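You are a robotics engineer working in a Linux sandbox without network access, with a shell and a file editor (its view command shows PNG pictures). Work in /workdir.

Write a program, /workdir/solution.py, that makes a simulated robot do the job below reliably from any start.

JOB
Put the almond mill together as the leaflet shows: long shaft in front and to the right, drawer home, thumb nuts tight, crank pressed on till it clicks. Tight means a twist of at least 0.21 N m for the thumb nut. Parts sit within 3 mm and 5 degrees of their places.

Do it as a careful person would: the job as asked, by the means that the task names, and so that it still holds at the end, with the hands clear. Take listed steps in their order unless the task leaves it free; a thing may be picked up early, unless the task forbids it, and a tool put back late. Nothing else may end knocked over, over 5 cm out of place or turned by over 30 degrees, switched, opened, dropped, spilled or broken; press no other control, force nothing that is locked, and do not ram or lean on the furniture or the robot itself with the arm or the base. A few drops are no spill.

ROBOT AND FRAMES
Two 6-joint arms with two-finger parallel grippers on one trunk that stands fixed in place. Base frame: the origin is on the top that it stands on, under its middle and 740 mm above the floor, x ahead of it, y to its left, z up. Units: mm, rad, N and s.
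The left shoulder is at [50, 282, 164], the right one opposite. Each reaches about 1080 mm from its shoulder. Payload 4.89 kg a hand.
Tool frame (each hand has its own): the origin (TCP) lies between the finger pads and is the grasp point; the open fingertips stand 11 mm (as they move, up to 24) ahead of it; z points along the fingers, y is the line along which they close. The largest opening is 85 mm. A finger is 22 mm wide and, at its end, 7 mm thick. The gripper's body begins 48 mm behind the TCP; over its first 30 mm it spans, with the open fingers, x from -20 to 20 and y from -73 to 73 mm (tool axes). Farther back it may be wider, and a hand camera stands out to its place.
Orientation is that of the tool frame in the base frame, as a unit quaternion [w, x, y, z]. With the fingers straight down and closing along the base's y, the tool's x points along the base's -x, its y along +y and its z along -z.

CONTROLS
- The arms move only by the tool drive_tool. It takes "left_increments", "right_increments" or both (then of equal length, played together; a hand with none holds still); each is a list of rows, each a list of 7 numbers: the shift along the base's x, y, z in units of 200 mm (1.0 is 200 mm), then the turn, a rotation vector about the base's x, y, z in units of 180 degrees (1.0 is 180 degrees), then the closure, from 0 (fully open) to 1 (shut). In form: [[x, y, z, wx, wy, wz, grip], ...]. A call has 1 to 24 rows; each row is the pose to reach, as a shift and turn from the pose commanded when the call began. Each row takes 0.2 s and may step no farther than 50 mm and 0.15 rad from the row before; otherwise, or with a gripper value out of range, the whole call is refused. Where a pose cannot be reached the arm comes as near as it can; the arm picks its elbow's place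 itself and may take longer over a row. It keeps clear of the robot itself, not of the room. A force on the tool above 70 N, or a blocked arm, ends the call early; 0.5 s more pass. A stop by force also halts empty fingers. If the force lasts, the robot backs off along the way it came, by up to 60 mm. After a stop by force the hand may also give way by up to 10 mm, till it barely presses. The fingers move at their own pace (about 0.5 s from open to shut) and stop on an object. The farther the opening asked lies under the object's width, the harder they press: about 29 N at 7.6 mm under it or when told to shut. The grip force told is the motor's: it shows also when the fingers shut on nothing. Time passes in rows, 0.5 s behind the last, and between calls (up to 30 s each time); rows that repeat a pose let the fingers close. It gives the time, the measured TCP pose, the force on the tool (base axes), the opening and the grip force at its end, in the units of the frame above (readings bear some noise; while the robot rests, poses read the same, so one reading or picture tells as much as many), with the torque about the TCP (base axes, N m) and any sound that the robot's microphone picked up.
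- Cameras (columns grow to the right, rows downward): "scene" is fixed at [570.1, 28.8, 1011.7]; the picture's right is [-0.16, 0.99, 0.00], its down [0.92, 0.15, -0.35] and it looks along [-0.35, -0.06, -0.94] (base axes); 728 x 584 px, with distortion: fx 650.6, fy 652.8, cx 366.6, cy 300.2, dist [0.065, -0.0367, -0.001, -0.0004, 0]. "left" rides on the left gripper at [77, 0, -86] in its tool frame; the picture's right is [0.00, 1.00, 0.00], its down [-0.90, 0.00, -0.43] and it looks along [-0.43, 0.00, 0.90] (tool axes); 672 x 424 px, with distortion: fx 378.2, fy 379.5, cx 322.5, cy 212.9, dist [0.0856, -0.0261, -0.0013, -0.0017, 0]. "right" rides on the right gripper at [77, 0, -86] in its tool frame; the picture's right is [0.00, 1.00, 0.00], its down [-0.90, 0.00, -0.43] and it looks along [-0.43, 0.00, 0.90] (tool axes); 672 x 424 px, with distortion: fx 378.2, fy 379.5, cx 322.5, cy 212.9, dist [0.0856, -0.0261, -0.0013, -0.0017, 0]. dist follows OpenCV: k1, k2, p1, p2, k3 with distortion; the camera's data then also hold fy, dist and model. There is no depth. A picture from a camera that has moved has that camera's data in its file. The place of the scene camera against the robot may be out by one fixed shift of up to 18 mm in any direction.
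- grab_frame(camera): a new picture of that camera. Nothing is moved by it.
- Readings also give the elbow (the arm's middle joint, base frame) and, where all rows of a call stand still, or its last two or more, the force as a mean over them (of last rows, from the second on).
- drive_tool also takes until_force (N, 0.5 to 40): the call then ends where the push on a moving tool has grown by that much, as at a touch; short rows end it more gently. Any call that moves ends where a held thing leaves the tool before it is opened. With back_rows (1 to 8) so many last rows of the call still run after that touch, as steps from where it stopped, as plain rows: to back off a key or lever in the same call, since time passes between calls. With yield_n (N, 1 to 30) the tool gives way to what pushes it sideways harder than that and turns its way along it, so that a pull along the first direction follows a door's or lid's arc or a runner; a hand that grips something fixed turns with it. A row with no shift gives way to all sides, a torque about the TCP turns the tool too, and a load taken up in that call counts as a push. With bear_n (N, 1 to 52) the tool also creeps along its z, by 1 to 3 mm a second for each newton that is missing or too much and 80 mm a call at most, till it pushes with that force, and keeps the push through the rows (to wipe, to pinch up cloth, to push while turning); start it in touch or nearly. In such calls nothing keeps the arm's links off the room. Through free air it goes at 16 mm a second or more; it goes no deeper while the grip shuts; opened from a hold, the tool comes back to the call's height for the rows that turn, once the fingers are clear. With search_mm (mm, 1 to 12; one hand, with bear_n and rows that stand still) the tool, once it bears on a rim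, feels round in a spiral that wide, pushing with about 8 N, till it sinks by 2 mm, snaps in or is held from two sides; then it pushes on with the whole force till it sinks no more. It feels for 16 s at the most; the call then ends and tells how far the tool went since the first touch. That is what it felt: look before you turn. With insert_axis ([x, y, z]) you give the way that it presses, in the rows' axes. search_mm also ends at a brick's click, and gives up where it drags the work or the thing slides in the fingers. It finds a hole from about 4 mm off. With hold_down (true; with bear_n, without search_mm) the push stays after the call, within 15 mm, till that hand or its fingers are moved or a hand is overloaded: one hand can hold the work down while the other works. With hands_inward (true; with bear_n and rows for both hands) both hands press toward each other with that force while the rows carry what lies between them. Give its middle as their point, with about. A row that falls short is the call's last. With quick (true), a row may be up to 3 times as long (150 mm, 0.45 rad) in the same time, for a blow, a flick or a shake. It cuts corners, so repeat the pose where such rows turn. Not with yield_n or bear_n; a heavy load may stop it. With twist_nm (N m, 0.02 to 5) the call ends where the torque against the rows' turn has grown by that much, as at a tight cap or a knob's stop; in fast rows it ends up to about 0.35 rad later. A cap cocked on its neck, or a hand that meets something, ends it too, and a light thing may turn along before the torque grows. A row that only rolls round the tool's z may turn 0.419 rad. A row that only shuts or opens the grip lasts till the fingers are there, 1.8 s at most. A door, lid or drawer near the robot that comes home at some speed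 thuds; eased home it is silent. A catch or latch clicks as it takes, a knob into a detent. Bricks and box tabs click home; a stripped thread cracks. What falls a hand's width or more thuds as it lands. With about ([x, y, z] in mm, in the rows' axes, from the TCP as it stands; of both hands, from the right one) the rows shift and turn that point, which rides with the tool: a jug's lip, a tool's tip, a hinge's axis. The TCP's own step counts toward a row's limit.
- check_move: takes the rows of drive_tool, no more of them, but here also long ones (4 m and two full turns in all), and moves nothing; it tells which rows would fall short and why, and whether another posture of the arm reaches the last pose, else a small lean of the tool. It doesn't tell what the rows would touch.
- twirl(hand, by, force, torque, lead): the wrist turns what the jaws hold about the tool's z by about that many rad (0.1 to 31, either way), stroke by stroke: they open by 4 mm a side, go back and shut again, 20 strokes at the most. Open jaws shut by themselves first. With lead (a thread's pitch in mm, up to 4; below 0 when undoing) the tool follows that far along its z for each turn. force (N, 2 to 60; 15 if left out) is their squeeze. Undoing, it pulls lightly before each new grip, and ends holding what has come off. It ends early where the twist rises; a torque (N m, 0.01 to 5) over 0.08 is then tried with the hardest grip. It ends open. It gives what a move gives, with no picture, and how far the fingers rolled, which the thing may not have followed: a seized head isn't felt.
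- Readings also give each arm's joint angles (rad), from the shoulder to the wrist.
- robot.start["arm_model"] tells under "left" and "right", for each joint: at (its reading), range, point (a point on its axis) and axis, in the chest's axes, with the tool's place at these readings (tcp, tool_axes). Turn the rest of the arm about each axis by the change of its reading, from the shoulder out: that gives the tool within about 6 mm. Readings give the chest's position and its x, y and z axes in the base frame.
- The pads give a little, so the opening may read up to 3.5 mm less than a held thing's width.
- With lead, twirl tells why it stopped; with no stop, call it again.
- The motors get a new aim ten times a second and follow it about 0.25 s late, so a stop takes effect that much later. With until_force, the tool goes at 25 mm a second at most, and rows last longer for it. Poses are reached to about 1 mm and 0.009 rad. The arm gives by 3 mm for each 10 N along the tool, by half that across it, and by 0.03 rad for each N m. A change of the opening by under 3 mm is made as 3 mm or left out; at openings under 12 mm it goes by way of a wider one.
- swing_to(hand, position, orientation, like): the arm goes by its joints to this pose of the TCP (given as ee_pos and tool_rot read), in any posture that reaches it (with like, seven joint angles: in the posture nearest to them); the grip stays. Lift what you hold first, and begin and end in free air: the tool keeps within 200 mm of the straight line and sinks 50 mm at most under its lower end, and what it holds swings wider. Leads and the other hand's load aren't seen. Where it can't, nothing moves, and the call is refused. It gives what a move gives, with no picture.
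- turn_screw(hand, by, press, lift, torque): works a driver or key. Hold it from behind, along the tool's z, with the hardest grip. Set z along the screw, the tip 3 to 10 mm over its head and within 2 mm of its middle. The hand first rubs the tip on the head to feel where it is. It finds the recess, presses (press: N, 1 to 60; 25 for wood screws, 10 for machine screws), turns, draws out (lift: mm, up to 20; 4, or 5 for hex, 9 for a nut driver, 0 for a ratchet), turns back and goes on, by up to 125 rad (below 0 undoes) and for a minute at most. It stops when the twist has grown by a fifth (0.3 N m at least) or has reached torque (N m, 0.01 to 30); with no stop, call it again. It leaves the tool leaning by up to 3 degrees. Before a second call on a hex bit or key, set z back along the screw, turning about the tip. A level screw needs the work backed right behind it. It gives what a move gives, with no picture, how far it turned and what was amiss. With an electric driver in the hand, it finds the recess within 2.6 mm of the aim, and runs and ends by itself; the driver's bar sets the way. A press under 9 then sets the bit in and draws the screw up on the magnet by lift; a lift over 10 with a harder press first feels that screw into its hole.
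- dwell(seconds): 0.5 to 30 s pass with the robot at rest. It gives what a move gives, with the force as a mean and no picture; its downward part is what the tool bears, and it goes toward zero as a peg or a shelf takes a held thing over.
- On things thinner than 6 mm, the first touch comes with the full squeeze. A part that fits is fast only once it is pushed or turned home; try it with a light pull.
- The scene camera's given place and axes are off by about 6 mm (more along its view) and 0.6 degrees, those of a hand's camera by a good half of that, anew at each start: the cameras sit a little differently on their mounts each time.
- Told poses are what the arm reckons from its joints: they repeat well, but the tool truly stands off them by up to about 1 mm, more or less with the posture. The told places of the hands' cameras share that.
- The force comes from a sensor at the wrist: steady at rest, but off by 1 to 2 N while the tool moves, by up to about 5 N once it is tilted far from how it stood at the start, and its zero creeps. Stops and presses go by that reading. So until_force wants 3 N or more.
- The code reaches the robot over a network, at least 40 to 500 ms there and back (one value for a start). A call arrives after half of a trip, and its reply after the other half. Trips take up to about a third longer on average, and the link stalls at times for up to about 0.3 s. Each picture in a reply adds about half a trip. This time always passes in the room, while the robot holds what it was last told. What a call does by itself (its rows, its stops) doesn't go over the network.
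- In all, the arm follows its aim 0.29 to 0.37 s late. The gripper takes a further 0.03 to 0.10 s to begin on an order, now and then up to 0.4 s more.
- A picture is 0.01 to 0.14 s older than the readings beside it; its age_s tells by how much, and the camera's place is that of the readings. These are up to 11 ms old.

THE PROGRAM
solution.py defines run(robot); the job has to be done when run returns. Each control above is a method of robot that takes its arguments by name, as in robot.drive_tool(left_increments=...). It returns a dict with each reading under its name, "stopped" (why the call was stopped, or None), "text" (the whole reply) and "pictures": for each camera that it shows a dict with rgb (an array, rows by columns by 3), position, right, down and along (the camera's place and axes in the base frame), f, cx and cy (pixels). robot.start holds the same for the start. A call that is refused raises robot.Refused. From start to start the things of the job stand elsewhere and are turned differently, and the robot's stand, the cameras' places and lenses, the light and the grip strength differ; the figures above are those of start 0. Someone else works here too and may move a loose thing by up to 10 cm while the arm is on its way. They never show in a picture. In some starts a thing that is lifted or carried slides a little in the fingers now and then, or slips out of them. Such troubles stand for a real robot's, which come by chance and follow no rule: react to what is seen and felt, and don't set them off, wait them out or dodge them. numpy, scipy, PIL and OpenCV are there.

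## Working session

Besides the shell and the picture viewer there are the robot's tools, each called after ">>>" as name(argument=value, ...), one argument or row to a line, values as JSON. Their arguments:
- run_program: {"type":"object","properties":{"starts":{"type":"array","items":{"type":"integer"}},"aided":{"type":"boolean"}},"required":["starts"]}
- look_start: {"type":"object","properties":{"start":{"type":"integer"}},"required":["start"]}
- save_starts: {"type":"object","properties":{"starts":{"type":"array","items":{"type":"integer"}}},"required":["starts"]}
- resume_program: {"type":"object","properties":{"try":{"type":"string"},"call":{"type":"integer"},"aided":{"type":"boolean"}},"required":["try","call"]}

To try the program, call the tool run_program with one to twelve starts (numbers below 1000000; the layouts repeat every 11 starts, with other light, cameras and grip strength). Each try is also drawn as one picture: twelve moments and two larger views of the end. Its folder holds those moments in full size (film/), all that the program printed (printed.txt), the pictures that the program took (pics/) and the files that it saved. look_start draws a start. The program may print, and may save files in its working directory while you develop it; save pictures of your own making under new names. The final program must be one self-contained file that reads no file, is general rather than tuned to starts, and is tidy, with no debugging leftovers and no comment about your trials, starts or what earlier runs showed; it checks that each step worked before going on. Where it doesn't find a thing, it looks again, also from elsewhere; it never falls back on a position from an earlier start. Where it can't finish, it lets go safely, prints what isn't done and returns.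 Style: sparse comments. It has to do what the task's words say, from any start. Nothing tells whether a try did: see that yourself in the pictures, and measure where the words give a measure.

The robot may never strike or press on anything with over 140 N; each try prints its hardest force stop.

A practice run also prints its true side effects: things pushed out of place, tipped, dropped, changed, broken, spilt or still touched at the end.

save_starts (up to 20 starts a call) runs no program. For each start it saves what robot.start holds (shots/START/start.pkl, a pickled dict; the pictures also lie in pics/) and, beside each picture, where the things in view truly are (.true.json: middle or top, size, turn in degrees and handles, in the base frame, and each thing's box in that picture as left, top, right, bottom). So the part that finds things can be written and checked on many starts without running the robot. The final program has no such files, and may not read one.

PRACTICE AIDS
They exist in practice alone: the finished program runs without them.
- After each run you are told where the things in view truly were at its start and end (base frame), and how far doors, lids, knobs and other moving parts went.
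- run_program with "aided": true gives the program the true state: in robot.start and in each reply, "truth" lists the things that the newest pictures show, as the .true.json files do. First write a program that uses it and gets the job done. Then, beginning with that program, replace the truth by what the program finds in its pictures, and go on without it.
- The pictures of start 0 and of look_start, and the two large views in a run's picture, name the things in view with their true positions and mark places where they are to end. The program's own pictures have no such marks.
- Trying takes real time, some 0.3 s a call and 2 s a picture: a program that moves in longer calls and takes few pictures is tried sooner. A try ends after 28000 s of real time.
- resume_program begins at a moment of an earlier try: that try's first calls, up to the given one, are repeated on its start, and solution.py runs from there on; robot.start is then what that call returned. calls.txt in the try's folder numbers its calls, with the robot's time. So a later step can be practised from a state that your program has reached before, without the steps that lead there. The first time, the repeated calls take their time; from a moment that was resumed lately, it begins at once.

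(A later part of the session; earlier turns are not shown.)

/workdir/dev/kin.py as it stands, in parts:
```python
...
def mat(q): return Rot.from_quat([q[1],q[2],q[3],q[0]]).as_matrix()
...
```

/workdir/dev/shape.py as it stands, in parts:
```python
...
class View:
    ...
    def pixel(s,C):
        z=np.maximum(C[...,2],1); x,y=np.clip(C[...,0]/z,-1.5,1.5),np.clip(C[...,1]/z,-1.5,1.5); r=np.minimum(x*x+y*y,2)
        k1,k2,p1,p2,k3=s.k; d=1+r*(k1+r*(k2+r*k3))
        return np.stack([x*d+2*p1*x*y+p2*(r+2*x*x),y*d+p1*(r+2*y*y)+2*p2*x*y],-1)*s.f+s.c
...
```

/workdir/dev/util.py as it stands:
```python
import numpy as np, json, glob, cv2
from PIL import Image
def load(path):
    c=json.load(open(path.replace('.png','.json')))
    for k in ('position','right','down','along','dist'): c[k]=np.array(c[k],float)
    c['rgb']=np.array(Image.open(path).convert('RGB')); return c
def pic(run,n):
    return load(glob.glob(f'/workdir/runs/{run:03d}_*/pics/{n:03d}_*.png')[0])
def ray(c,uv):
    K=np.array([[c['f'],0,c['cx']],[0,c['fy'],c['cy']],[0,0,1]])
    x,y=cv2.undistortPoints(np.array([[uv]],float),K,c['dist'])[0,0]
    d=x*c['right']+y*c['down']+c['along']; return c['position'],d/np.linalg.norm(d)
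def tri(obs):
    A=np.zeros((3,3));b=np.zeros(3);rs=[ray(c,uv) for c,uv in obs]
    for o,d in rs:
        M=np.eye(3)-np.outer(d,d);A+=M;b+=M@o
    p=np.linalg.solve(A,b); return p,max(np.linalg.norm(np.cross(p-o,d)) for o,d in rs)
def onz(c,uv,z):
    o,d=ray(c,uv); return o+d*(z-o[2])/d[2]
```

```bash
mkdir -p /workdir/src; cd /workdir; cat > src/a_geometry.py <<'EOF'
"""Puts the almond mill together: drawer, rollers, hopper, thumb nuts, crank, lid.

Parts are found by fitting their shapes to the pictures. Poses are 4x4 matrices in mm.
A part's own axes are those of the mill it ends up in: x to the right, y to the back, z up.
"""
from itertools import combinations, product

import cv2
import numpy as np
from scipy.ndimage import maximum_filter
from scipy.spatial import ConvexHull
from scipy.spatial.transform import Rotation

X, Y, Z = np.eye(3)
PI = np.pi
norm = np.linalg.norm


class Failed(Exception):
    """A step could not be done."""


# ---------------------------------------------------------------- geometry

def unit(v):
    return v / np.maximum(norm(v, axis=-1, keepdims=True), 1e-12)


def shift(p):
    T = np.eye(4)
    T[:3, 3] = p
    return T


def turn(rotvec):
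    T = np.eye(4)
    T[:3, :3] = cv2.Rodrigues(np.array(rotvec, float))[0]
    return T


def frame(p, x, y, z):
    T = shift(p)
    T[:3, :3] = Rotation.from_matrix(np.c_[x, y, z]).as_matrix()
    return T


def nudge(v):
    return shift(v[:3]) @ turn(v[3:6])


def inv(T):
    out = np.eye(4)
    out[:3, :3] = T[:3, :3].T
    out[:3, 3] = -T[:3, :3].T @ T[:3, 3]
    return out


def apply(T, points):
    return points @ T[:3, :3].T + T[:3, 3]


def rotvec(T):
    return Rotation.from_matrix(T[:3, :3]).as_rotvec()


def gap(A, B):
    """Distance and angle between two poses."""
    return norm(A[:3, 3] - B[:3, 3]), norm(rotvec(inv(A) @ B))


def blend(A, B, share):
    return shift(share * (B[:3, 3] - A[:3, 3])) @ A @ turn(share * rotvec(inv(A) @ B))


def across(t):
    a = unit(np.cross(t, np.eye(3)[np.argmin(np.abs(t), axis=-1)]))
    return a, np.cross(t, a)


def ring(axis, count):
    u, v = across(np.array(axis, float))
    a = np.arange(count)[:, None] * 2 * PI / count
    return np.cos(a) * u + np.sin(a) * v, np.cos(a) * v - np.sin(a) * u


class Hull:
    """A convex solid."""

    def __init__(self, stuff, corners):
        self.stuff, self.corners = stuff, np.array(corners, float)
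        planes = ConvexHull(self.corners).equations
        self.planes = planes[np.unique(planes.round(5) + 0.0, axis=0, return_index=True)[1]]

    def distance(self, points):
        beyond = points @ self.planes[:, :3].T + self.planes[:, 3]
        outside = np.maximum(self.corners.min(0) - points, points - self.corners.max(0))
        deepest = beyond.max(-1)
        return np.where(deepest > 0, np.maximum(deepest, norm(np.maximum(outside, 0), axis=-1)), deepest)

    def edges(self, step):
        on = np.abs(self.corners @ self.planes[:, :3].T + self.planes[:, 3]) < 1e-4
        for i, j in combinations(range(len(self.corners)), 2):
            d = self.corners[j] - self.corners[i]
            n = int(norm(d) / step + 0.4)
            if n and (on[i] & on[j]).sum() > 1:
                yield self.corners[i] + np.outer((np.arange(n) + 0.5) / n, d), np.tile(unit(d), (n, 1))


class Rod:
    """A cylinder from a to b; rims names the ends whose edges are sharp."""

    def __init__(self, stuff, a, b, radius, rims=(0, 1)):
        self.stuff, self.radius, self.rims = stuff, radius, rims
        self.a, self.b = np.array(a, float), np.array(b, float)
        self.axis, self.length = unit(self.b - self.a), norm(self.b - self.a)
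        out = ring(self.axis, 24)[0]
        ends = [[*self.axis, -self.axis @ self.b], [*-self.axis, self.axis @ self.a]]
        self.planes = np.r_[np.c_[out, -out @ self.a - 0.992 * radius], ends]
        self.corners = np.r_[self.a + radius * out[::2], self.b + radius * out[::2]]

    def distance(self, points):
        h = (points - self.a) @ self.axis
        side = norm(points - self.a - h[..., None] * self.axis, axis=-1) - self.radius
        end = np.maximum(-h, h - self.length)
        return np.where((side > 0) & (end > 0), np.hypot(side, end), np.maximum(side, end))

    def edges(self, step):
        out, along = ring(self.axis, max(12, int(2 * PI * self.radius / step)))
        for k in self.rims:
            yield (self.a, self.b)[k] + self.radius * out, along

    def flanks(self, eye, step):
        w = eye - self.a
        w = w - (w @ self.axis) * self.axis
        c, w = min(self.radius / max(norm(w), 1e-6), 1), unit(w)
        n = max(2, int(1.5 * self.length / step))
        spine = self.a + np.outer((np.arange(n) + 1) / (n + 1), self.b - self.a)
        for k in (-1, 1):
            out = c * w + k * np.sqrt(1 - c * c) * np.cross(self.axis, w)
            yield spine + self.radius * out, np.tile(self.axis, (n, 1))


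def box(stuff, xs, ys, zs):
    return Hull(stuff, list(product(xs, ys, zs)))


def slab(stuff, xs, profile):
    return Hull(stuff, [(x, y, z) for x in xs for y, z in profile])


def joined(pairs):
    return [np.concatenate(column) for column in zip(*pairs)]


class Shape:
    """A union of solids, with the edges that show in a picture."""

    def __init__(self, solids, holes=(), step=4.0):
        self.solids, self.holes, self.step = solids, holes, step
        self.corners = np.concatenate([s.corners for s in solids])
        self.low, self.high = self.corners.min(0), self.corners.max(0)
        self.middle, self.radius = (self.low + self.high) / 2, norm(self.high - self.low) / 2
        self.sharp = None

    def distance(self, points):
        return np.min([s.distance(points) for s in self.solids], axis=0)

    def outline(self, eye):
        if self.sharp is None:
            points, along = joined(e for s in self.solids for e in s.edges(self.step))
            u, v = across(along)
            a = (np.arange(24)[:, None, None] + 0.37) * PI / 12
            solid = (self.distance(points + 0.4 * (np.cos(a) * u + np.sin(a) * v)) < 0).sum(0)
            keep = (np.abs(solid - 12) > 1) & (solid < 22)
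            self.sharp = [(points[keep], along[keep])]
            for centre, axis, radius in self.holes:
                out, along = ring(axis, 14)
                self.sharp.append((centre + radius * out, along))
        flanks = [f for s in self.solids if isinstance(s, Rod) for f in s.flanks(eye, self.step)]
        return joined(self.sharp + flanks)

    def depths(self, eye, points, slack=0.25):
        """For each solid, where the line from the eye (0) to each point (1) enters it; inf if not."""
        out = []
        for s in self.solids:
            ahead = (points - eye) @ s.planes[:, :3].T
            t = -(s.planes[:, :3] @ eye + s.planes[:, 3] + slack) / np.where(ahead == 0, 1e-9, ahead)
            enter = np.maximum(np.where(ahead < 0, t, 0).max(1), 0)
            out.append(np.where(enter < np.where(ahead >= 0, t, 9).min(1), enter, np.inf))
        return np.array(out)

    def hides(self, eye, points, slack=0.25):
        return self.depths(eye, points, slack).min(0) < 1

    def core(self, count):
        """Points inside the solids, so many for each kind of stuff."""
        points = np.random.default_rng(0).uniform(self.low, self.high, (40000, 3))
        inside = {}
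        for s in self.solids:
            inside[s.stuff] = inside.get(s.stuff, False) | (s.distance(points) < -0.5)
        return {stuff: points[mask][:count] for stuff, mask in inside.items()}


EOF
cat > src/b_parts.py <<'EOF'
# ---------------------------------------------------------------- the things

FLOOR, WALL_TOP, SLOT_Y, SHAFT_Z, STUD_X, STUD_TOP = 8.0, 124.7, 23.0, 98.1, 68.0, 146.0
PLATE, HOPPER_HEIGHT, NUT_HEIGHT, SHAFT_END = 3.0, 56.0, 16.6, 103.6


def mill_shape():
    solids = [box('red', (-60, 60), (-96.8, 59.8), (0, FLOOR)), box('red', (-43.1, 43.1), (52.2, 56), (FLOOR, 68.8))]
    for s in (-1, 1):
        wall = (s * 43.1, s * 54.9)
        middle = [(k * y, z) for k in (-1, 1) for y, z in ((17.9, 94.1), (17.9, 123.2), (16.4, WALL_TOP))]
        solids += [box('red', wall, (-55.7, 55.7), (FLOOR, 94.1)), slab('red', wall, middle),
                   box('red', (s * 54.9, s * 80.9), (-11.9, 11.9), (114, WALL_TOP)),
                   Rod('steel', (s * STUD_X, 0, WALL_TOP), (s * STUD_X, 0, STUD_TOP), 3.05, (0,))]
        for k, tab in ((-1, -80.2), (1, 42.6)):
            horn = ((28, 94.1), (55.7, 94.1), (40.1, WALL_TOP), (29.5, WALL_TOP), (28, 123.2))
            solids += [slab('red', wall, [(k * y, z) for y, z in horn]),
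                       box('red', (s * 60, s * 82.1), (tab - 11.8, tab + 11.8), (0, 3.7)),
                       Rod('steel', (s * 72.1, tab, 3.7), (s * 72.1, tab, 7.1), 4.9, (1,))]
    return Shape(solids, step=5)


def drawer_shape():
    solids = [box('wood', (-37.2, 37.2), (-48.4, 48.4), (0, 4.5)),
              Rod('brass', (0, -52, 24), (0, -60, 24), 4.3, ()), Rod('brass', (0, -60, 24), (0, -72, 24), 8.3, ())]
    for s in (-1, 1):
        solids += [box('wood', (-40.8, 40.8), (s * 48.4, s * 51.8), (0, 41.4)),
                   box('wood', (s * 37.2, s * 40.8), (-48.4, 48.4), (0, 41.4))]
    return Shape(solids)


def roller_shape(end):
    return Shape([Rod('stone', -24.9 * X, 24.9 * X, 22),
                  Rod('steel', -41.7 * X, -24.9 * X, 7, (0,)), Rod('steel', 24.9 * X, 41.7 * X, 7, (1,)),
                  Rod('steel', -57.8 * X, -41.7 * X, 3.8, (0,)), Rod('steel', 41.7 * X, end * X, 3.8, (1,))], step=3)


def hopper_shape():
    funnel = [(i * x, j * y, z) for i in (-1, 1) for j in (-1, 1) for x, y, z in ((16.5, 16.5, PLATE), (28.1, 45.1, 41.8))]
    solids = [box('steel', (-81.1, 81.1), (-30.1, 30.1), (0, PLATE)), Hull('steel', funnel)]
    for s in (-1, 1):
        solids += [box('steel', (s * 25, s * 28.1), (-45.1, 45.1), (41.8, 55.8)),
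                   box('steel', (-25, 25), (s * 42, s * 45.1), (41.8, 55.8))]
    return Shape(solids, [((s * STUD_X, 0, PLATE), Z, 3.8) for s in (-1, 1)])


def nut_shape():
    return Shape([Rod('brass', 6.3 * Z, NUT_HEIGHT * Z, 13.8), Rod('brass', 0 * Z, 6.3 * Z, 6.8, (0,))],
                 [(NUT_HEIGHT * Z, Z, 2.9)], step=3)


def crank_shape():
    """Origin at the socket's mouth, the arm along y."""
    return Shape([Rod('steel', 0 * X, 21.2 * X, 9), box('steel', (15.6, 20.6), (0, 66.6), (-6.5, 6.5)),
                  Rod('black', (26, 60.3, 0), (59, 60.3, 0), 8.3, (1,))], [(0 * X, X, 4.6)], step=3)


def lid_shape():
    return Shape([box('wood', (-30.2, 30.2), (-47.2, 47.2), (6, 11.6)), box('wood', (-24, 24), (-41, 41), (0, 6)),
                  Rod('brass', 11.6 * Z, 18 * Z, 5.2, ()), Rod('brass', 18 * Z, 34 * Z, 9.2, ())])


def post_shape():
    return Shape([Rod('robot', 0 * Z, 85 * Z, 52), box('robot', (-120, 72), (-30, 30), (78, 106)),
                  Rod('robot', (-2, 0, 100), (-155, 0, 780), 18), box('robot', (-190, -60), (-50, 50), (780, 920))])


class Kind:
    """A sort of thing: its shape, how high its origin rests, and the turn after which it looks the same."""

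    def __init__(self, shape, height=0.0, period=2 * PI):
        self.shape, self.height, self.period = shape, height, period
        self.core = shape.core(40)


KINDS = {
    'mill': Kind(mill_shape()),
    'drawer': Kind(drawer_shape()),
    'long roller': Kind(roller_shape(SHAFT_END), 30.0),
    'short roller': Kind(roller_shape(57.8), 30.0, PI),
    'roller rest': Kind(Shape([box('wood', (-45, 45), (-80, 80), (0, 7.5))], step=5), period=PI),
    'hopper': Kind(hopper_shape(), period=PI),
    'lid': Kind(lid_shape(), period=PI),
    'crank': Kind(crank_shape(), 9.0),
    'nut': Kind(nut_shape(), period=0),
    'leaflet': Kind(Shape([slab('paper', (-210, 210), ((-96, 0), (96, 0), (96, 265)))], step=12)),
}
POST = post_shape()


EOF
cat > /tmp/t.py <<'EOF'
import sys; sys.path.insert(0,'/workdir/dev')
import util, pickle, glob, numpy as np
np.set_printoptions(precision=1,suppress=True,linewidth=160)
L=pickle.load(open('/workdir/runs/007_start4/log.pkl','rb'))
def T(obs): return util.tri([(L[i][1],(uv[0]-o[0],uv[1]-o[1])) for i,o,uv in obs])
print('leaflet top corner', util.onz(L[0][1],(348,414),265), 'foot',util.onz(L[0][1],(356,200),0),util.onz(L[0][1],(43,169),0),'right top',util.onz(L[1][1],(1002-672,313),265),util.onz(L[1][1],(1005-672,151),0))
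for nm,a,b in (('blockFL',(221,528),(1086,537)),('blockFR',(270,528),(1100,519)),('rodfoot',(243,480),(1080,475)),('basefoot',(280,555),(1040,553))):
    print(nm,T([(3,(0,424),a),(4,(672,424),b)]))
import kin
for s in range(20):
    d=pickle.load(open(f'/workdir/shots/{s}/start.pkl','rb')); R=kin.mat(d['left_tool_rot']); print(R.T@(d['pictures']['left']['position']-d['left_ee_pos']),end='')
print()
for run,n,uvs in ((4,2,[(217,105),(300,105),(212,40),(333,40)]),(4,4,[(864-672,70),(967-672,70)])):
    c=util.pic(run,n)
    for z in (30,100): print(z,[util.onz(c,uv,z) for uv in uvs])
EOF
python3 /tmp/t.py
```

```text
leaflet top corner [518.8 226.2 265. ] foot [371.2 244.3   0. ] [ 328.5 -175.4    0. ] right top [ 472.1 -187.9  265. ] [ 324.6 -170.     0. ]
blockFL (array([ 98.7,  -3.2, 126. ]), np.float64(3.739423165074934))
blockFR (array([67.6, 30. , 97.6]), np.float64(11.580833423754516))
rodfoot (array([ 16.8,   3.4, 109.8]), np.float64(4.877520538136115))
basefoot (array([48.8,  2.6,  5.4]), np.float64(3.6215178267711825))
[ 77.3  -1.3 -86.3][ 77.7   0.6 -86.3][ 76.    0.2 -86.1][ 75.7  -0.9 -86.6][ 78.   -1.1 -86.7][ 76.    0.1 -86.3][ 75.5  -0.2 -86.4][ 76.6   0.6 -86.6][ 76.6  -1.4 -86.7][ 76.8  -1.  -86.3][ 77.    1.1 -86.3][ 76.2   0.6 -86.2][ 77.    1.1 -86.1][ 77.9   0.5 -86.4][ 75.7  -0.9 -86.4][ 76.5  -1.1 -86.5][ 77.5   0.2 -86.3][ 76.6  -1.4 -86.5][ 77.7  -0.3 -86.2][ 75.8   0.  -86.4]
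30 [array([ 41. , -46.8,  30. ]), array([40.6, 22.6, 30. ]), array([-14.8, -51.5,  30. ]), array([-15.5,  50.7,  30. ])]
100 [array([ 68.9, -26.8, 100. ]), array([ 68.6,  26.9, 100. ]), array([ 25.8, -30.5, 100. ]), array([ 25.2,  48.6, 100. ])]
30 [array([ 17. , -55.2,  30. ]), array([16.1, 21.2, 30. ])]
100 [array([ 66.8, -28.1, 100. ]), array([ 66.1,  26.9, 100. ])]
```

```bash
cd /workdir; sed -i 's/((-96, 0), (96, 0), (96, 265))/((-96, 0), (96, 0), (52, 265))/' src/b_parts.py; cat > src/c_arm.py <<'EOF'
# ---------------------------------------------------------------- the arms

INWARD = {'left': -1, 'right': 1}
JOINT_LOW = np.array([-2.96, -1.65, 0.04, -1.15, -2.96, -3.05])
JOINT_HIGH = np.array([2.96, 1.95, 2.86, 4.76, 2.96, 3.05])
UPPER_ARM, FOREARM, SIDE_STEP, WRIST, HAND = 425.0, 392.0, 134.0, 100.0, 242.0
OPEN = 85.0
DOWN = turn(PI * Y)
CAMERA = frame((77, 0, -86), Y, (-0.903, 0, -0.43), (-0.43, 0, 0.903))


def shoulder(hand):
    return np.array([60.0, -420.0 * INWARD[hand], 164.0])


def links(hand, joints):
    """For rows of six joint angles: the arm's links as (from, to, radius), and the tool poses."""
    s, q = INWARD[hand], np.atleast_2d(joints)[:, :, None]
    ahead = np.cos(q[:, 0]) * X + s * np.sin(q[:, 0]) * Y
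    side = s * np.cross(Z, ahead)
    base = shoulder(hand) + 0 * ahead
    elbow = base + UPPER_ARM * (np.sin(q[:, 1]) * ahead + np.cos(q[:, 1]) * Z)
    fore = q[:, 1] + q[:, 2]
    wrist1 = elbow + FOREARM * (np.sin(fore) * ahead + np.cos(fore) * Z) + 7 * side
    wrist2 = wrist1 + (SIDE_STEP - 7) * side
    pitch = fore - q[:, 3]
    neck = np.cos(pitch) * ahead - np.sin(pitch) * Z
    wrist3 = wrist2 + WRIST * neck
    z = np.cos(q[:, 4]) * side - np.sin(q[:, 4]) * (np.sin(pitch) * ahead + np.cos(pitch) * Z)
    x = -np.cos(q[:, 5]) * neck - s * np.sin(q[:, 5]) * np.cross(z, neck)
    tools = np.tile(np.eye(4), (len(q), 1, 1))
    tools[:, :3] = np.stack([x, np.cross(z, x), z, wrist3 + HAND * z], -1)
    return [(base - 164 * Z, base - 140 * Z, 76), (base - 140 * Z, base + 20 * Z, 64), (base, base + 152 * side, 62),
            (base + 138 * side, elbow + 138 * side, 46), (elbow, elbow + 152 * side, 62), (elbow + 7 * side, wrist1, 42),
            (wrist1 - 20 * side, wrist2, 43), (wrist2 - 20 * neck, wrist3, 43), (wrist3 - 20 * z, wrist3 + 135 * z, 42)], tools


def tool_at(hand, joints):
    return links(hand, joints)[1][0]


def reach(hand, tool):
    """The joint angles for a tool pose, elbow up and wrist unflipped; None if out of range."""
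    s, z = INWARD[hand], tool[:3, 2]
    w = tool[:3, 3] - HAND * z - shoulder(hand)
    square = w[0] ** 2 + w[1] ** 2 - SIDE_STEP ** 2
    if square < 50 ** 2:
        return None
    out = np.sqrt(square)
    pan = (np.arctan2(w[1], w[0]) - np.arctan2(s * SIDE_STEP, out) + PI) % (2 * PI) - PI
    c, n = np.cos(pan), np.sin(pan)
    bend = np.arccos(np.clip(s * (c * z[1] - n * z[0]), -1, 1))
    pitch = np.arctan2(-c * z[0] - n * z[1], -z[2])
    neck = np.array([c * np.cos(pitch), n * np.cos(pitch), -np.sin(pitch)])
    u, v = out - WRIST * np.cos(pitch), w[2] + WRIST * np.sin(pitch)
    cosine = (u * u + v * v - UPPER_ARM ** 2 - FOREARM ** 2) / (2 * UPPER_ARM * FOREARM)
    if abs(cosine) > 1:
        return None
    elbow = np.arccos(cosine)
    lift = np.arctan2(u, v) - np.arctan2(FOREARM * np.sin(elbow), UPPER_ARM + FOREARM * cosine)
    roll = s * np.arctan2(tool[:3, 1] @ neck, -tool[:3, 0] @ neck)
    q = np.array([s * pan, lift, elbow, (lift + elbow - pitch - JOINT_LOW[3]) % (2 * PI) + JOINT_LOW[3], bend, roll])
    return q if within_range(q) else None


def within_range(q):
    return np.all(q > JOINT_LOW + 0.03) and np.all(q < JOINT_HIGH - 0.03) and 0.3 < q[4] < PI - 0.3


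def fingertip(width):
    """How far the fingertips stand ahead of the TCP; they advance as they close."""
    return 11.3 + 0.94 * (np.sqrt(57.15 ** 2 - (width / 2 - 5) ** 2) - 43.1)


def pads(width):
    tip = fingertip(width)
    face = ((11, tip - 37.3), (11, tip - 3.2), (8, tip))
    return [Hull('robot', [(k * x, s * (width / 2 + y), z) for k in (-1, 1) for x, z in face for y in (0, 6.4)]) for s in (-1, 1)]


class Gripper:
    """The fingers, their linkage and the camera at one opening, in the tool frame."""
    made = {}

    def __init__(self, width):
        tip, half = fingertip(width), width / 2
        solids = pads(width)
        for s in (-1, 1):
            def profile(*points):
                return [(s * (half + y), tip + z) for y, z in points]
            knuckle = (s * (62 + 0.08 * width), -62 - 0.3 * width)
            solids += [slab('robot', (-7.6, 7.6), profile((6, -7), (11, -7), (12.8, -12), (12.8, -37), (1, -37))),
                       slab('robot', (-7.6, 7.6), profile((1, -37), (14, -37), (26, -47), (1, -52))),
                       slab('robot', (-13.5, 13.5), profile((22, -45), (28, -46), (32, -52)) + [knuckle, (s * 30, -90)]),
                       slab('robot', (-19.5, 19.5), profile((2, -41), (13, -41), (15, -48)) + [(s * 19, -82), (s * 6, -82)])]
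        self.shape = Shape(solids)
        body = [Rod('robot', -142 * Z, -68 * Z, 38), box('robot', (-20, 20), (-38, 38), (-70, -52)),
                box('robot', (-62, -30), (-22, 22), (-150, -112)), Rod('robot', (35, 0, -140), (80, 0, -100), 8),
                Hull('robot', apply(CAMERA, np.array(list(product((-14, 14), (-14, 14), (-27, 2))), float)))]
        self.points = np.concatenate([s.corners for s in solids] + [p for s in solids for p, _ in s.edges(9)]
                                     + [p for s in body for p, _ in s.edges(12)] + [body[-1].corners])

    @classmethod
    def at(cls, width):
        key = int(round(min(max(width, 0), OPEN)))
        if key not in cls.made:
            cls.made[key] = cls(float(key))
        return cls.made[key]


def link_distance(link, points):
    a, b, radius = link
    d = (b - a)[:, None]
    share = np.clip(((points - a[:, None]) * d).sum(-1) / (d * d).sum(-1), 0, 1)
    return norm(points - a[:, None] - share[..., None] * d, axis=-1) - radius


def link_balls(chain):
    points, radii = [], []
    for a, b, radius in chain:
        n = int(norm(b[0] - a[0]) / radius) + 2
        points.append(a[:, None] + np.linspace(0, 1, n)[:, None] * (b - a)[:, None])
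        radii += [radius] * n
    return np.concatenate(points, 1), np.array(radii)


EOF
cat > dev/build.py <<'EOF'
import glob,sys
src=''.join(open(f).read() for f in sorted(glob.glob('/workdir/src/*.py')))
open('/workdir/dev/prog.py','w').write(src.rstrip('\n')+'\n')
EOF
python3 dev/build.py
cat > dev/data.py <<'EOF'
import sys; sys.path.insert(0,'/workdir/dev')
import json,pickle,glob,numpy as np
from prog import *
def truth(layout):
    T={}; nuts=[]
    rows={}
    for s in range(layout%11,20,11):
        for t in json.load(open(f'/workdir/shots/{s}/pics/000_scene.true.json'))['things']:
            if t['name']=='thumb nut':
                if t['centre'] not in nuts: nuts.append(t['centre'])
            else: rows[t['name']]=(t['centre'][0],t['centre'][1],t['yaw'])
    L=layout%11
    extra={0:{'roller rest':(71,227,62),'leaflet':(-166,-61,88)},1:{'roller rest':(237,-138,-102)},3:{'roller rest':(103,225,80)},5:{'mill crank':(78,-304,8)},6:{'roller rest':(229,-191,-94)},9:{'roller rest':(269,-234,-98)}}
    rows.update(extra.get(L,{}))
    def at(n,dyaw=0,off=(0,0),z=0,yaw=None):
        x,y,a=rows[n]; return shift((x,y,z))@turn(np.radians((a if yaw is None else yaw)+dyaw)*Z)@shift((*off,0))
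    ry=rows['roller rest'][2]
    T={'drawer':at('flour drawer',0,(0,10)),'long roller':at('long shaft roller',0,(-23,0),30,ry),'short roller':at('short shaft roller',0,(0,0),30,ry),'roller rest':at('roller rest'),
       'hopper':at('mill hopper'),'lid':at('hopper lid'),'crank':at('mill crank',-90,(-29.7,-30),9),'nut 1':shift((*nuts[0][:2],0)),'nut 2':shift((*nuts[1][:2],0))}
    if 'leaflet' in rows: T['leaflet']=at('leaflet')
    return T
EOF
cat > /tmp/t.py <<'EOF'
import sys; sys.path.insert(0,'/workdir/dev')
from data import *
import shape, kin, matplotlib
EOF
python3 /tmp/t.py 2>&1 | tail -1
cat > /tmp/t.py <<'EOF'
import sys; sys.path.insert(0,'/workdir/dev')
from data import *
import shape, kin
from PIL import Image
np.set_printoptions(precision=2,suppress=True,linewidth=160)
q=np.array([0.5,0.3,1.9,1.2,1.1,-0.7])
for h in INWARD: print(np.abs(tool_at(h,q)[:3,3]-kin.fk(h,q)[0]).max(),np.abs(tool_at(h,q)[:3,:3]-kin.fk(h,q)[1]).max(),reach(h,tool_at(h,q)))
print(len(Gripper.at(85).points))
S={}
for s in range(11):
    T=truth(s)
    for c,p,r in pickle.load(open(f'/workdir/runs/007_start{s}/log.pkl','rb'))[3:]:
        v=shape.View(p); g=np.log(cv2.GaussianBlur(v.rgb.astype(np.float32),(0,0),0.8)+6); L=g.mean(2)
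        P=np.array(list(product(range(0,340,10),range(-340,341,10),[0])),float); uv=v.pixel(apply(inv(v.told),P)); uv=uv[v.inside(uv)].round().astype(int)
        tb=g[uv[:,1],uv[:,0]]; b=tb[:,2]-tb[:,0]; ref=np.median(tb[b>np.median(b)],0); S.setdefault('ref',[]).append([[ref[0]-ref[2],ref[0]-ref[1],ref.mean(),0]])
        g=g-ref; tex=np.sqrt(cv2.GaussianBlur((L-cv2.GaussianBlur(L,(0,0),2))**2,(0,0),2.5))
        F=np.dstack([g[...,0]-g[...,2],g[...,0]-g[...,1],g.mean(2),tex])
        S.setdefault('table',[]).append(F[uv[:,1],uv[:,0]])
        red=F[...,1]>0.6; S.setdefault('red',[]).append(F[red][::50])
        for n,t in T.items():
            k=KINDS[n.rstrip(' 12')]
            for st,P in k.core.items():
                uv=v.pixel(apply(inv(v.told)@t,P)); 
                if v.inside(uv).all() and (uv[:,1].max()<260 or n=='leaflet'): uv=uv.round().astype(int); S.setdefault(n.rstrip(' 12')+' '+st,[]).append(F[uv[:,1],uv[:,0]])
for k,v in S.items():
    v=np.concatenate(v); print(k.ljust(20),len(v),*[np.percentile(v[:,i],[10,25,50,75,90]) for i in range(4)])
EOF
python3 /tmp/t.py
```

```text
ModuleNotFoundError: No module named 'matplotlib'
2.842170943040401e-14 0.0 [ 0.5  0.3  1.9  1.2  1.1 -0.7]
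2.842170943040401e-14 0.0 [ 0.5  0.3  1.9  1.2  1.1 -0.7]
640
ref                  44 [-0.25 -0.22 -0.18 -0.13 -0.11] [-0.15 -0.12 -0.1  -0.08 -0.07] [4.68 4.72 4.85 4.97 5.02] [0. 0. 0. 0. 0.]
table                84729 [-0.01  0.01  0.03  0.5   0.98] [-0.01  0.    0.02  0.27  0.9 ] [-0.96 -0.51 -0.11  0.03  0.1 ] [0.   0.01 0.01 0.05 0.1 ]
red                  18016 [0.76 0.89 1.06 1.25 1.47] [0.72 0.86 1.03 1.26 1.43] [-1.78 -1.3  -0.89 -0.63 -0.5 ] [0.01 0.02 0.04 0.07 0.12]
long roller stone    840 [0.23 0.24 0.25 0.27 0.33] [0.12 0.12 0.13 0.14 0.17] [-0.53 -0.34 -0.19 -0.06  0.04] [0.06 0.07 0.09 0.11 0.14]
long roller steel    1000 [0.05 0.16 0.21 0.27 0.5 ] [0.03 0.09 0.11 0.14 0.25] [-0.5  -0.26 -0.09  0.08  0.26] [0.05 0.06 0.08 0.11 0.14]
short roller stone   240 [0.23 0.24 0.26 0.28 0.32] [0.11 0.12 0.13 0.14 0.17] [-0.77 -0.57 -0.44 -0.2  -0.07] [0.06 0.07 0.09 0.1  0.13]
short roller steel   280 [0.16 0.2  0.24 0.32 0.63] [0.08 0.1  0.12 0.17 0.28] [-0.7  -0.53 -0.28 -0.09  0.08] [0.05 0.06 0.08 0.1  0.12]
roller rest wood     240 [0.24 0.27 0.64 0.81 0.89] [0.12 0.14 0.29 0.35 0.69] [-0.95 -0.69 -0.45 -0.25 -0.11] [0.01 0.03 0.06 0.1  0.12]
hopper steel         200 [0.04 0.13 0.16 0.18 0.2 ] [0.02 0.06 0.09 0.1  0.11] [-0.71 -0.53 -0.32 -0.08  0.11] [0.01 0.02 0.04 0.09 0.15]
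crank black          1160 [0.05 0.11 0.15 0.17 0.19] [0.03 0.06 0.08 0.09 0.1 ] [-1.13 -0.98 -0.77 -0.6  -0.38] [0.05 0.07 0.08 0.12 0.17]
drawer wood          760 [0.6  0.7  0.8  0.91 1.03] [0.25 0.29 0.32 0.36 0.45] [-0.78 -0.66 -0.42 -0.16 -0.03] [0.02 0.03 0.05 0.09 0.13]
drawer brass         840 [0.46 0.81 0.98 1.2  1.41] [0.17 0.27 0.32 0.37 0.4 ] [-0.86 -0.7  -0.45 -0.18  0.  ] [0.04 0.09 0.15 0.2  0.25]
lid brass            1000 [0.93 1.27 1.57 1.78 2.02] [0.31 0.35 0.37 0.45 0.52] [-1.19 -0.9  -0.75 -0.54 -0.22] [0.06 0.08 0.12 0.17 0.23]
crank steel          1040 [0.03 0.06 0.13 0.17 0.2 ] [0.   0.02 0.06 0.09 0.1 ] [-0.89 -0.68 -0.29  0.06  0.31] [0.07 0.09 0.13 0.17 0.23]
nut brass            2360 [0.42 0.97 1.29 1.49 1.56] [0.15 0.27 0.34 0.37 0.64] [-1.18 -0.8  -0.61 -0.37 -0.08] [0.04 0.07 0.1  0.15 0.22]
lid wood             920 [0.68 0.72 0.76 0.83 1.2 ] [0.27 0.28 0.3  0.32 0.36] [-0.7  -0.28 -0.08  0.03  0.08] [0.01 0.01 0.03 0.07 0.12]
```

```bash
cd /workdir; cat > src/d_vision.py <<'EOF'
# ---------------------------------------------------------------- vision

CELL, LEVEL = 3.0, 6.0
AREA = ((-60, 420), (-400, 400))


def ramp(value, low, high):
    return np.clip((value - low) / (high - low), 0, 1)


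def lookup(image, pixels, how=cv2.INTER_LINEAR, border=cv2.BORDER_CONSTANT):
    pixels = pixels.astype(np.float32)
    return cv2.remap(image, pixels[..., 0], pixels[..., 1], how, borderMode=border)


class View:
    """One picture, its camera, and the parts of the robot that may block it."""

    def __init__(self, picture, blockers, mount=np.eye(4)):
        self.rgb, self.blockers = np.asarray(picture['rgb']), blockers
        self.focal = np.array([picture['f'], picture.get('fy', picture['f'])])
        self.centre = np.array([picture['cx'], picture['cy']])
        self.lens = np.array(picture.get('dist', np.zeros(5)), float)
        self.told = frame(picture['position'], picture['right'], picture['down'], picture['along'])
        self.camera = self.told @ mount
        self.smooth = cv2.GaussianBlur(self.rgb.astype(np.float32), (0, 0), 0.7)
        g = np.log(self.smooth + 20)
        self.tones = np.dstack([g.mean(2), 2 * (g[..., 0] - g[..., 2]), 2 * (g[..., 0] - g[..., 1])])
        self.stuff = None

    def pixel(self, points):
        """Pixels of points given in the camera's frame."""
        xy = np.clip(points[..., :2] / np.maximum(points[..., 2:], 1), -2, 2)
        x, y = xy[..., 0], xy[..., 1]
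        r = np.minimum(x * x + y * y, 2)
        k1, k2, p1, p2, k3 = self.lens
        d = 1 + r * (k1 + r * (k2 + r * k3))
        bent = [x * d + 2 * p1 * x * y + p2 * (r + 2 * x * x), y * d + p1 * (r + 2 * y * y) + 2 * p2 * x * y]
        return np.stack(bent, -1) * self.focal + self.centre

    def project(self, points):
        return self.pixel(apply(inv(self.camera), points))

    def inside(self, pixels):
        return np.all((pixels > 3) & (pixels < np.array(self.rgb.shape[1::-1]) - 4), axis=-1)

    def unblocked(self, things):
        """A mask of the pixels that neither the robot nor these things cover."""
        mask = np.ones(self.rgb.shape[:2], np.uint8)
        for shape, pose in self.blockers + things:
            for solid in shape.solids:
                corners = apply(inv(self.camera) @ pose, solid.corners)
                corners = corners[corners[:, 2] > 15]
                if len(corners) > 2:
                    cv2.fillConvexPoly(mask, cv2.convexHull(self.pixel(corners).round().astype(np.int32)), 0)
        return cv2.erode(mask, np.ones((3, 3), np.uint8)).astype(np.float32)

    def stuffs(self):
        """How much each pixel looks like each material, judged against the colour of the table."""
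        if self.stuff is None:
            g = np.log(self.smooth + 6)
            spots = self.project(np.array(list(product(range(-20, 360, 8), range(-400, 400, 8), [0])), float))
            u, v = spots[self.inside(spots)].astype(int).T
            table = g[v, u][self.unblocked([])[v, u] > 0]
            table = table if len(table) > 20 else g.reshape(-1, 3)
            blue = table[:, 2] - table[:, 0]
            g = g - np.median(table[blue >= np.percentile(blue, 65)], axis=0)
            light, warm, yellow = g.mean(2), g[..., 0] - g[..., 2], g[..., 1] - g[..., 2]
            grain = np.sqrt(cv2.GaussianBlur((light - cv2.GaussianBlur(light, (0, 0), 2)) ** 2, (0, 0), 2.5))
            red = ramp(warm - yellow, 0.45, 0.65) * ramp(yellow, 0.6, 0.4)
            grey = ramp(warm, 0.04, 0.12) * ramp(warm, 0.5, 0.35)
            self.stuff = {'red': red,
                          'wood': ramp(yellow, 0.24, 0.36) * ramp(yellow, 0.95, 0.7) * (1 - red),
                          'brass': ramp(yellow, 0.55, 0.8),
                          'steel': grey * ramp(light, -1.3, -0.8),
                          'stone': grey * ramp(grain, 0.03, 0.055),
                          'black': ramp(warm, 0.5, 0.35) * ramp(light, -0.45, -0.8),
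                          'paper': ramp(warm, 0.1, 0.2) * ramp(yellow, 0.35, 0.25) * ramp(light, -0.7, -0.3)}
        return self.stuff

    def edges_near(self, pixels, normals, span):
        """Offset along each normal, and strength, of the likeliest edge within span pixels."""
        steps = np.arange(-span - 1, span + 1.01, 0.5)
        line = pixels[:, None] + steps[:, None] * normals[:, None]
        along = normals[:, None, ::-1] * (1, -1)
        profile = np.mean([lookup(self.tones, line + k * along, cv2.INTER_CUBIC, cv2.BORDER_REPLICATE)
                           for k in (-1.5, 0, 1.5)], axis=0)
        slope = norm(profile[:, 2:] - profile[:, :-2], axis=2)
        before, here, after, steps = slope[:, :-2], slope[:, 1:-1], slope[:, 2:], steps[2:-2]
        peak = (here >= before) & (here > after)
        best = np.arange(len(pixels)), np.argmax(peak * np.sqrt(here) * np.exp(-(steps / span) ** 2), axis=1)
        fine = 0.25 * (before - after)[best] / np.minimum((before - 2 * here + after)[best], -1e-6)
        return (steps[best[1]] + fine) * peak[best], (here * peak)[best]

    def match(self, shape, camera, pose, others, span):
        """Pairs the visible outline of a shape with edges: points, normals, pixels found, weights."""
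        eye = apply(inv(pose), camera[:3, 3])
        points, along = shape.outline(eye)
        seen = inv(camera) @ pose
        keep = self.inside(self.pixel(apply(seen, points))) & (apply(seen, points)[:, 2] > 20)
        points, along = points[keep], along[keep]
        keep = ~shape.hides(eye, points)
        for other, where in others:
            T = inv(where) @ pose
            keep[keep] = ~other.hides(apply(T, eye), apply(T, points[keep]), slack=-1.0)
        points, along = points[keep], along[keep]
        if len(points) < 8:
            return None
        pixels = self.pixel(apply(seen, points))
        tangents = self.pixel(apply(seen, points + 0.1 * along)) - pixels
        normals = unit(tangents)[:, ::-1] * (-1, 1)
        offset, strength = self.edges_near(pixels, normals, span)
        length = norm(tangents, axis=1)
        weight = ramp(strength, 0.015, 0.1) * ramp(length, 0, 0.5 * length.max())
        return points, normals, pixels + offset[:, None] * normals, weight


def align(sights, spread, spans=(7, 4, 2.5, 2), start=None):
    """Fits parameters x, each within about its spread of 0, so that shapes lie on the pictures' edges.

    A sight is (view, shape, poses, others), where poses(x) gives the poses of camera and shape.
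    Returns x and, for each sight, how many outline points are in view and how many lie on an edge.
    """
    spread = np.array(spread, float)
    x = np.zeros(len(spread)) if start is None else np.array(start, float)
    for span in spans:
        found = [view.match(shape, *poses(x), others, span) for view, shape, poses, others in sights]
        if not any(found):
            return x, np.zeros((len(sights), 2))

        def misses(x):
            out = []
            for (view, _, poses, _), m in zip(sights, found):
                if m:
                    camera, pose = poses(x)
                    out.append(((view.pixel(apply(inv(camera) @ pose, m[0])) - m[2]) * m[1]).sum(1))
            return np.concatenate(out)

        weight = np.concatenate([m[3] * min(1, 80 / len(m[3])) for m in found if m])
        miss = misses(x)
        slope = np.array([(misses(x + 1e-3 * step) - miss) * 1e3 for step in np.diag(spread)]).T
        change = np.zeros(len(x))
        for _ in range(10):
            w = weight / (1 + ((miss + slope @ change) / (0.25 * span)) ** 2)
            change = -np.linalg.solve(slope.T @ (slope * w[:, None]) + np.eye(len(x)), slope.T @ (w * miss) + x / spread)
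        x = x + change * spread
    close = np.abs(miss + slope @ change) < 1.0
    counts, at = [], 0
    for m in found:
        n = len(m[3]) if m else 0
        counts.append((n, (close[at:at + n] * ramp(m[3], 0, 0.4)).sum() if m else 0))
        at += n
    return x, np.array(counts, float)


RESTING = (15, 15, 0.01, 1e-4, 1e-4, 0.3)


def fit(shape, guess, views, things, spread=RESTING, spans=(7, 4, 2.5, 2), axes=np.eye(4)):
    """Refines a pose, with its spread given along the axes of some frame.

    Returns the pose and the share of its visible outline that lies on edges.
    """
    about = axes.copy()
    about[:3, 3] = apply(guess, shape.middle)
    rest = inv(about) @ guess
    sights = [(v, shape, lambda x, v=v: (v.camera, about @ nudge(x) @ rest), v.blockers + things) for v in views]
    x, counts = align(sights, spread, spans)
    return about @ nudge(x) @ rest, counts[:, 1].sum() / (counts[:, 0].sum() + 8)


def surroundings(kind):
    """Points on the table just outside a thing."""
    plan = kind.shape.corners[:, :2]
    out = ring(Z, 24)[0]
    return np.c_[plan[np.argmax(out[:, :2] @ plan.T, axis=1)] + 9 * out[:, :2], np.full(24, -kind.height)]


def colour_search(kind, views, things, area, count):
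    """The likeliest resting poses of a thing by its colours alone, with their scores."""
    cell = CELL * (3 if kind.shape.radius > 200 else 1)
    pad = int((norm(kind.shape.corners[:, :2], axis=1).max() + 12) / cell) + 1
    xs, ys = (np.arange(low - pad * cell, high + pad * cell, cell) for low, high in area)
    grid = np.stack(np.meshgrid(xs, ys, [0], indexing='ij'), -1)[:, :, 0]
    masks = [v.unblocked(things) for v in views]
    stacks = [np.dstack([m * v.stuffs()[s] for s in kind.core] + [m]) for v, m in zip(views, masks)]
    planes = {}

    def plane(height):
        level = round((height + kind.height) / LEVEL)
        if level not in planes:
            total = sum(lookup(s, v.project(grid + level * LEVEL * Z)) for v, s in zip(views, stacks))
            planes[level] = np.moveaxis(total[..., :-1] / (total[..., -1:] + 0.3), -1, 0).copy()
        return planes[level]

    def mean(points, channel, yaw):
        total = 0
        for x, y, z in apply(turn(yaw * Z), points):
            i, j = pad + round(x / cell), pad + round(y / cell)
            total = total + plane(z)[channel, i:i + len(xs) - 2 * pad, j:j + len(ys) - 2 * pad]
        return total / len(points)

    yaws = np.arange(0, max(kind.period - 0.01, 0.01), PI / 24)
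    around, main = surroundings(kind), list(kind.core).index(kind.shape.solids[0].stuff)
    shares = np.where(np.arange(len(kind.core)) == main, 2.0, 1.0)
    score = np.array([sum(shares[c] * mean(p, c, yaw) for c, p in enumerate(kind.core.values())) / shares.sum()
                      - 0.6 * mean(around, main, yaw) for yaw in yaws])
    peaks = np.argwhere((score == maximum_filter(score, 7, mode=('wrap', 'nearest', 'nearest'))) & (score > 0.1))
    peaks = sorted(map(tuple, peaks), key=lambda p: -score[p])[:count]
    return [(shift((xs[pad + i], ys[pad + j], kind.height)) @ turn(yaws[k] * Z), score[k, i, j]) for k, i, j in peaks]


def search(kind, views, things, area=AREA, count=5):
    """The best resting pose of a thing in these views, with its colour score and its edge support."""
    best = None, 0, 0
    for guess, colour in colour_search(kind, views, things, area, count):
        if colour > 0.6 * best[1]:
            pose, support = fit(kind.shape, guess, views, things)
            if colour * support > best[1] * best[2]:
                best = pose, colour, support
    return best


EOF
python3 dev/build.py
cat >> dev/data.py <<'EOF'
def tool_of(r,h):
    w,x,y,z=r[h+'_tool_rot']; T=shift(r[h+'_ee_pos']); T[:3,:3]=Rotation.from_quat([x,y,z,w]).as_matrix(); return T
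def blockers(r):
    out=[(POST,np.eye(4))]
    for h in INWARD:
        ch,_=links(h,np.delete(r[h+'_joint angles'],2))
        out+=[(Shape([Rod('robot',a[0]-.7*rad*unit(b[0]-a[0])*(i>1),b[0]+.7*rad*unit(b[0]-a[0])*(0<i<8),rad-2) for i,(a,b,rad) in enumerate(ch)]),np.eye(4)),(Gripper.at(r[h+'_gripper_width']).shape,tool_of(r,h))]
    return out
def err(k,A,B):
    d=norm((apply(A,k.shape.middle)-apply(B,k.shape.middle))[:2]); a=rotvec(inv(A)@B)[2]
    a=0 if k.period==0 else (a+k.period/2)%k.period-k.period/2
    return d,np.degrees(a)
from PIL import Image
def overlay(v,items,scale=2,crop=None):
    im=cv2.resize(v.rgb,None,fx=scale,fy=scale,interpolation=cv2.INTER_CUBIC)
    for i,(S,T) in enumerate(items):
        m=v.match(S,v.camera,T,[b for b in v.blockers+items[:i]+items[i+1:] if b[0] is not S],2)
        if m:
            for u in v.project(apply(T,m[0])): cv2.circle(im,(int((u[0]+.5)*scale*16-8),int((u[1]+.5)*scale*16-8)),12,(0,255,0),-1,cv2.LINE_AA,4)
    im=Image.fromarray(im); return im.crop([c*scale for c in crop]) if crop else im
EOF
cat > /tmp/t.py <<'EOF'
import sys; sys.path.insert(0,'/workdir/dev')
from data import *
import time
np.set_printoptions(precision=1,suppress=True,linewidth=160)
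M={}
for s in range(11):
    T=truth(s); L=pickle.load(open(f'/workdir/runs/007_start{s}/log.pkl','rb')); t0=time.time()
    V=[View(p,blockers(r)) for c,p,r in L[3:7]]; things=[]; out=[]
    for n in ['mill','drawer','long roller','short roller','roller rest','hopper','lid','crank','nut 1','nut 2']:
        k=KINDS[n.rstrip(' 12')]; P,c,e=search(k,V,things)
        if P is None: out.append(n+' NONE'); continue
        things.append((k.shape,P))
        if n=='mill': M[s]=P; out.append(f'mill {P[:2,3]} {np.degrees(rotvec(P)[2]):.1f} c{c:.2f} e{e:.2f}'); continue
        d,a=min(err(k,P,T[m]) for m in T if m.rstrip(' 12')==n.rstrip(' 12'))
        out.append(f"{n[:2]} {d:.0f}/{a:.0f} {c*100:.0f},{e*100:.0f}")
    if 'leaflet' in T: l=inv(M[s])@T['leaflet']; out.append(f'leaf {l[:2,3]} {np.degrees(rotvec(l)[2]):.0f}')
    print(s,' | '.join(out),round(time.time()-t0,1),flush=True)
pickle.dump(M,open('/workdir/dev/mills.pkl','wb'))
EOF
OMP_NUM_THREADS=1 python3 /tmp/t.py
```

```text
0 mill [132.4  40.4] 89.2 c0.68 e0.51 | dr 6/6 56,37 | lo 45/-179 76,56 | sh 1/0 78,62 | ro 2/1 45,70 | ho 6/-1 79,51 | li 5/-0 80,85 | cr 2/5 51,41 | nu 1/0 74,64 | nu 2/0 45,36 | leaf [-105.8  296.9] -1 16.7
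1 mill [215.1  10.6] -89.1 c0.80 e0.53 | dr 1/0 67,75 | lo 88/-1 79,58 | sh 81/-1 68,51 | ro 9/-0 48,60 | ho 5/-18 80,28 | li 2/-0 81,64 | cr 4/1 65,58 | nu 3/0 79,54 | nu 2/0 68,55 | leaf [-79.1 285.1] -2 17.6
2 mill [212.9   8.7] -88.4 c0.70 e0.40 | dr 8/2 46,55 | lo 88/0 72,65 | sh 85/-1 71,51 | ro 514/-66 43,21 | ho 3/0 77,55 | li 529/66 33,62 | cr 6/1 59,46 | nu 5/0 79,58 | nu 6/0 62,49 | leaf [-11.5 289.5] 3 14.1
3 mill [134.9  37.5] 89.6 c0.68 e0.60 | dr 3/0 69,60 | lo 94/180 80,61 | sh 88/1 78,70 | ro 36/-0 52,42 | ho 4/-3 75,48 | li 5/-0 82,75 | cr 5/0 56,71 | nu 3/0 84,63 | nu 3/0 73,47 12.7
4 mill [168.1  11.2] -89.9 c0.75 e0.48 | dr 4/-1 56,59 | lo 8/-1 77,55 | sh 7/-1 79,56 | ro 5/-2 46,43 | ho 4/-3 84,38 | li 5/-1 80,43 | cr 11/1 71,62 | nu 7/0 74,49 | nu 5/0 77,45 | leaf [-10.3 271.9] -6 16.7
5 mill [210.7 -40.5] -90.3 c0.64 e0.50 | dr 7/0 50,58 | lo 3/-3 73,43 | sh 5/-1 65,60 | ro 546/-53 47,18 | ho 6/-0 79,51 | li 518/82 36,32 | cr 8/1 63,54 | nu 6/0 81,54 | nu 7/0 55,47 | leaf [-11.2 296.2] 2 14.9
6 mill [215.8  60. ] -89.8 c0.70 e0.68 | dr 1/-1 55,60 | lo 5/-1 79,56 | sh 4/-0 76,69 | ro 4/-1 51,70 | ho 177/58 75,29 | li 3/0 83,57 | cr 4/-1 78,69 | nu 2/0 80,70 | nu 4/0 82,61 | leaf [ 98.8 232.8] -2 16.4
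7 mill [210.3  11. ] -90.5 c0.69 e0.42 | dr 2/1 57,61 | lo 77/-0 76,47 | sh 91/-1 66,51 | ro 8/0 47,76 | ho 10/-24 81,22 | li 3/-1 79,47 | cr 9/-0 55,48 | nu 1/0 71,59 | nu 6/0 73,42 | leaf [ 57.5 288.2] 5 20.1
8 mill [212.5   8.9] -90.1 c0.68 e0.63 | dr 1/1 73,63 | lo 82/0 75,67 | sh 87/0 73,67 | ro 3/0 50,80 | ho 9/-20 82,20 | li 2/-0 81,56 | cr 3/0 65,76 | nu 3/0 79,58 | nu 4/0 76,52 | leaf [-61.4 302.4] -1 21.0
9 mill [214.5   6.7] -89.9 c0.77 e0.65 | dr 3/-1 60,68 | lo 2/1 81,55 | sh 2/-1 75,63 | ro 580/-86 48,36 | ho 4/0 78,69 | li 538/86 35,57 | cr 3/-0 74,55 | nu 3/0 77,61 | nu 4/0 81,56 | leaf [ -6.9 284.5] 3 22.2
10 mill [212.6  12.7] -89.8 c0.75 e0.47 | dr 12/0 60,54 | lo 83/-0 80,45 | sh 86/4 69,44 | ro 4/0 50,44 | ho 7/-0 78,46 | li 6/0 82,52 | cr 7/-0 68,55 | nu 5/0 77,62 | nu 7/0 74,41 | leaf [-39.3 314.6] 1 17.5
```

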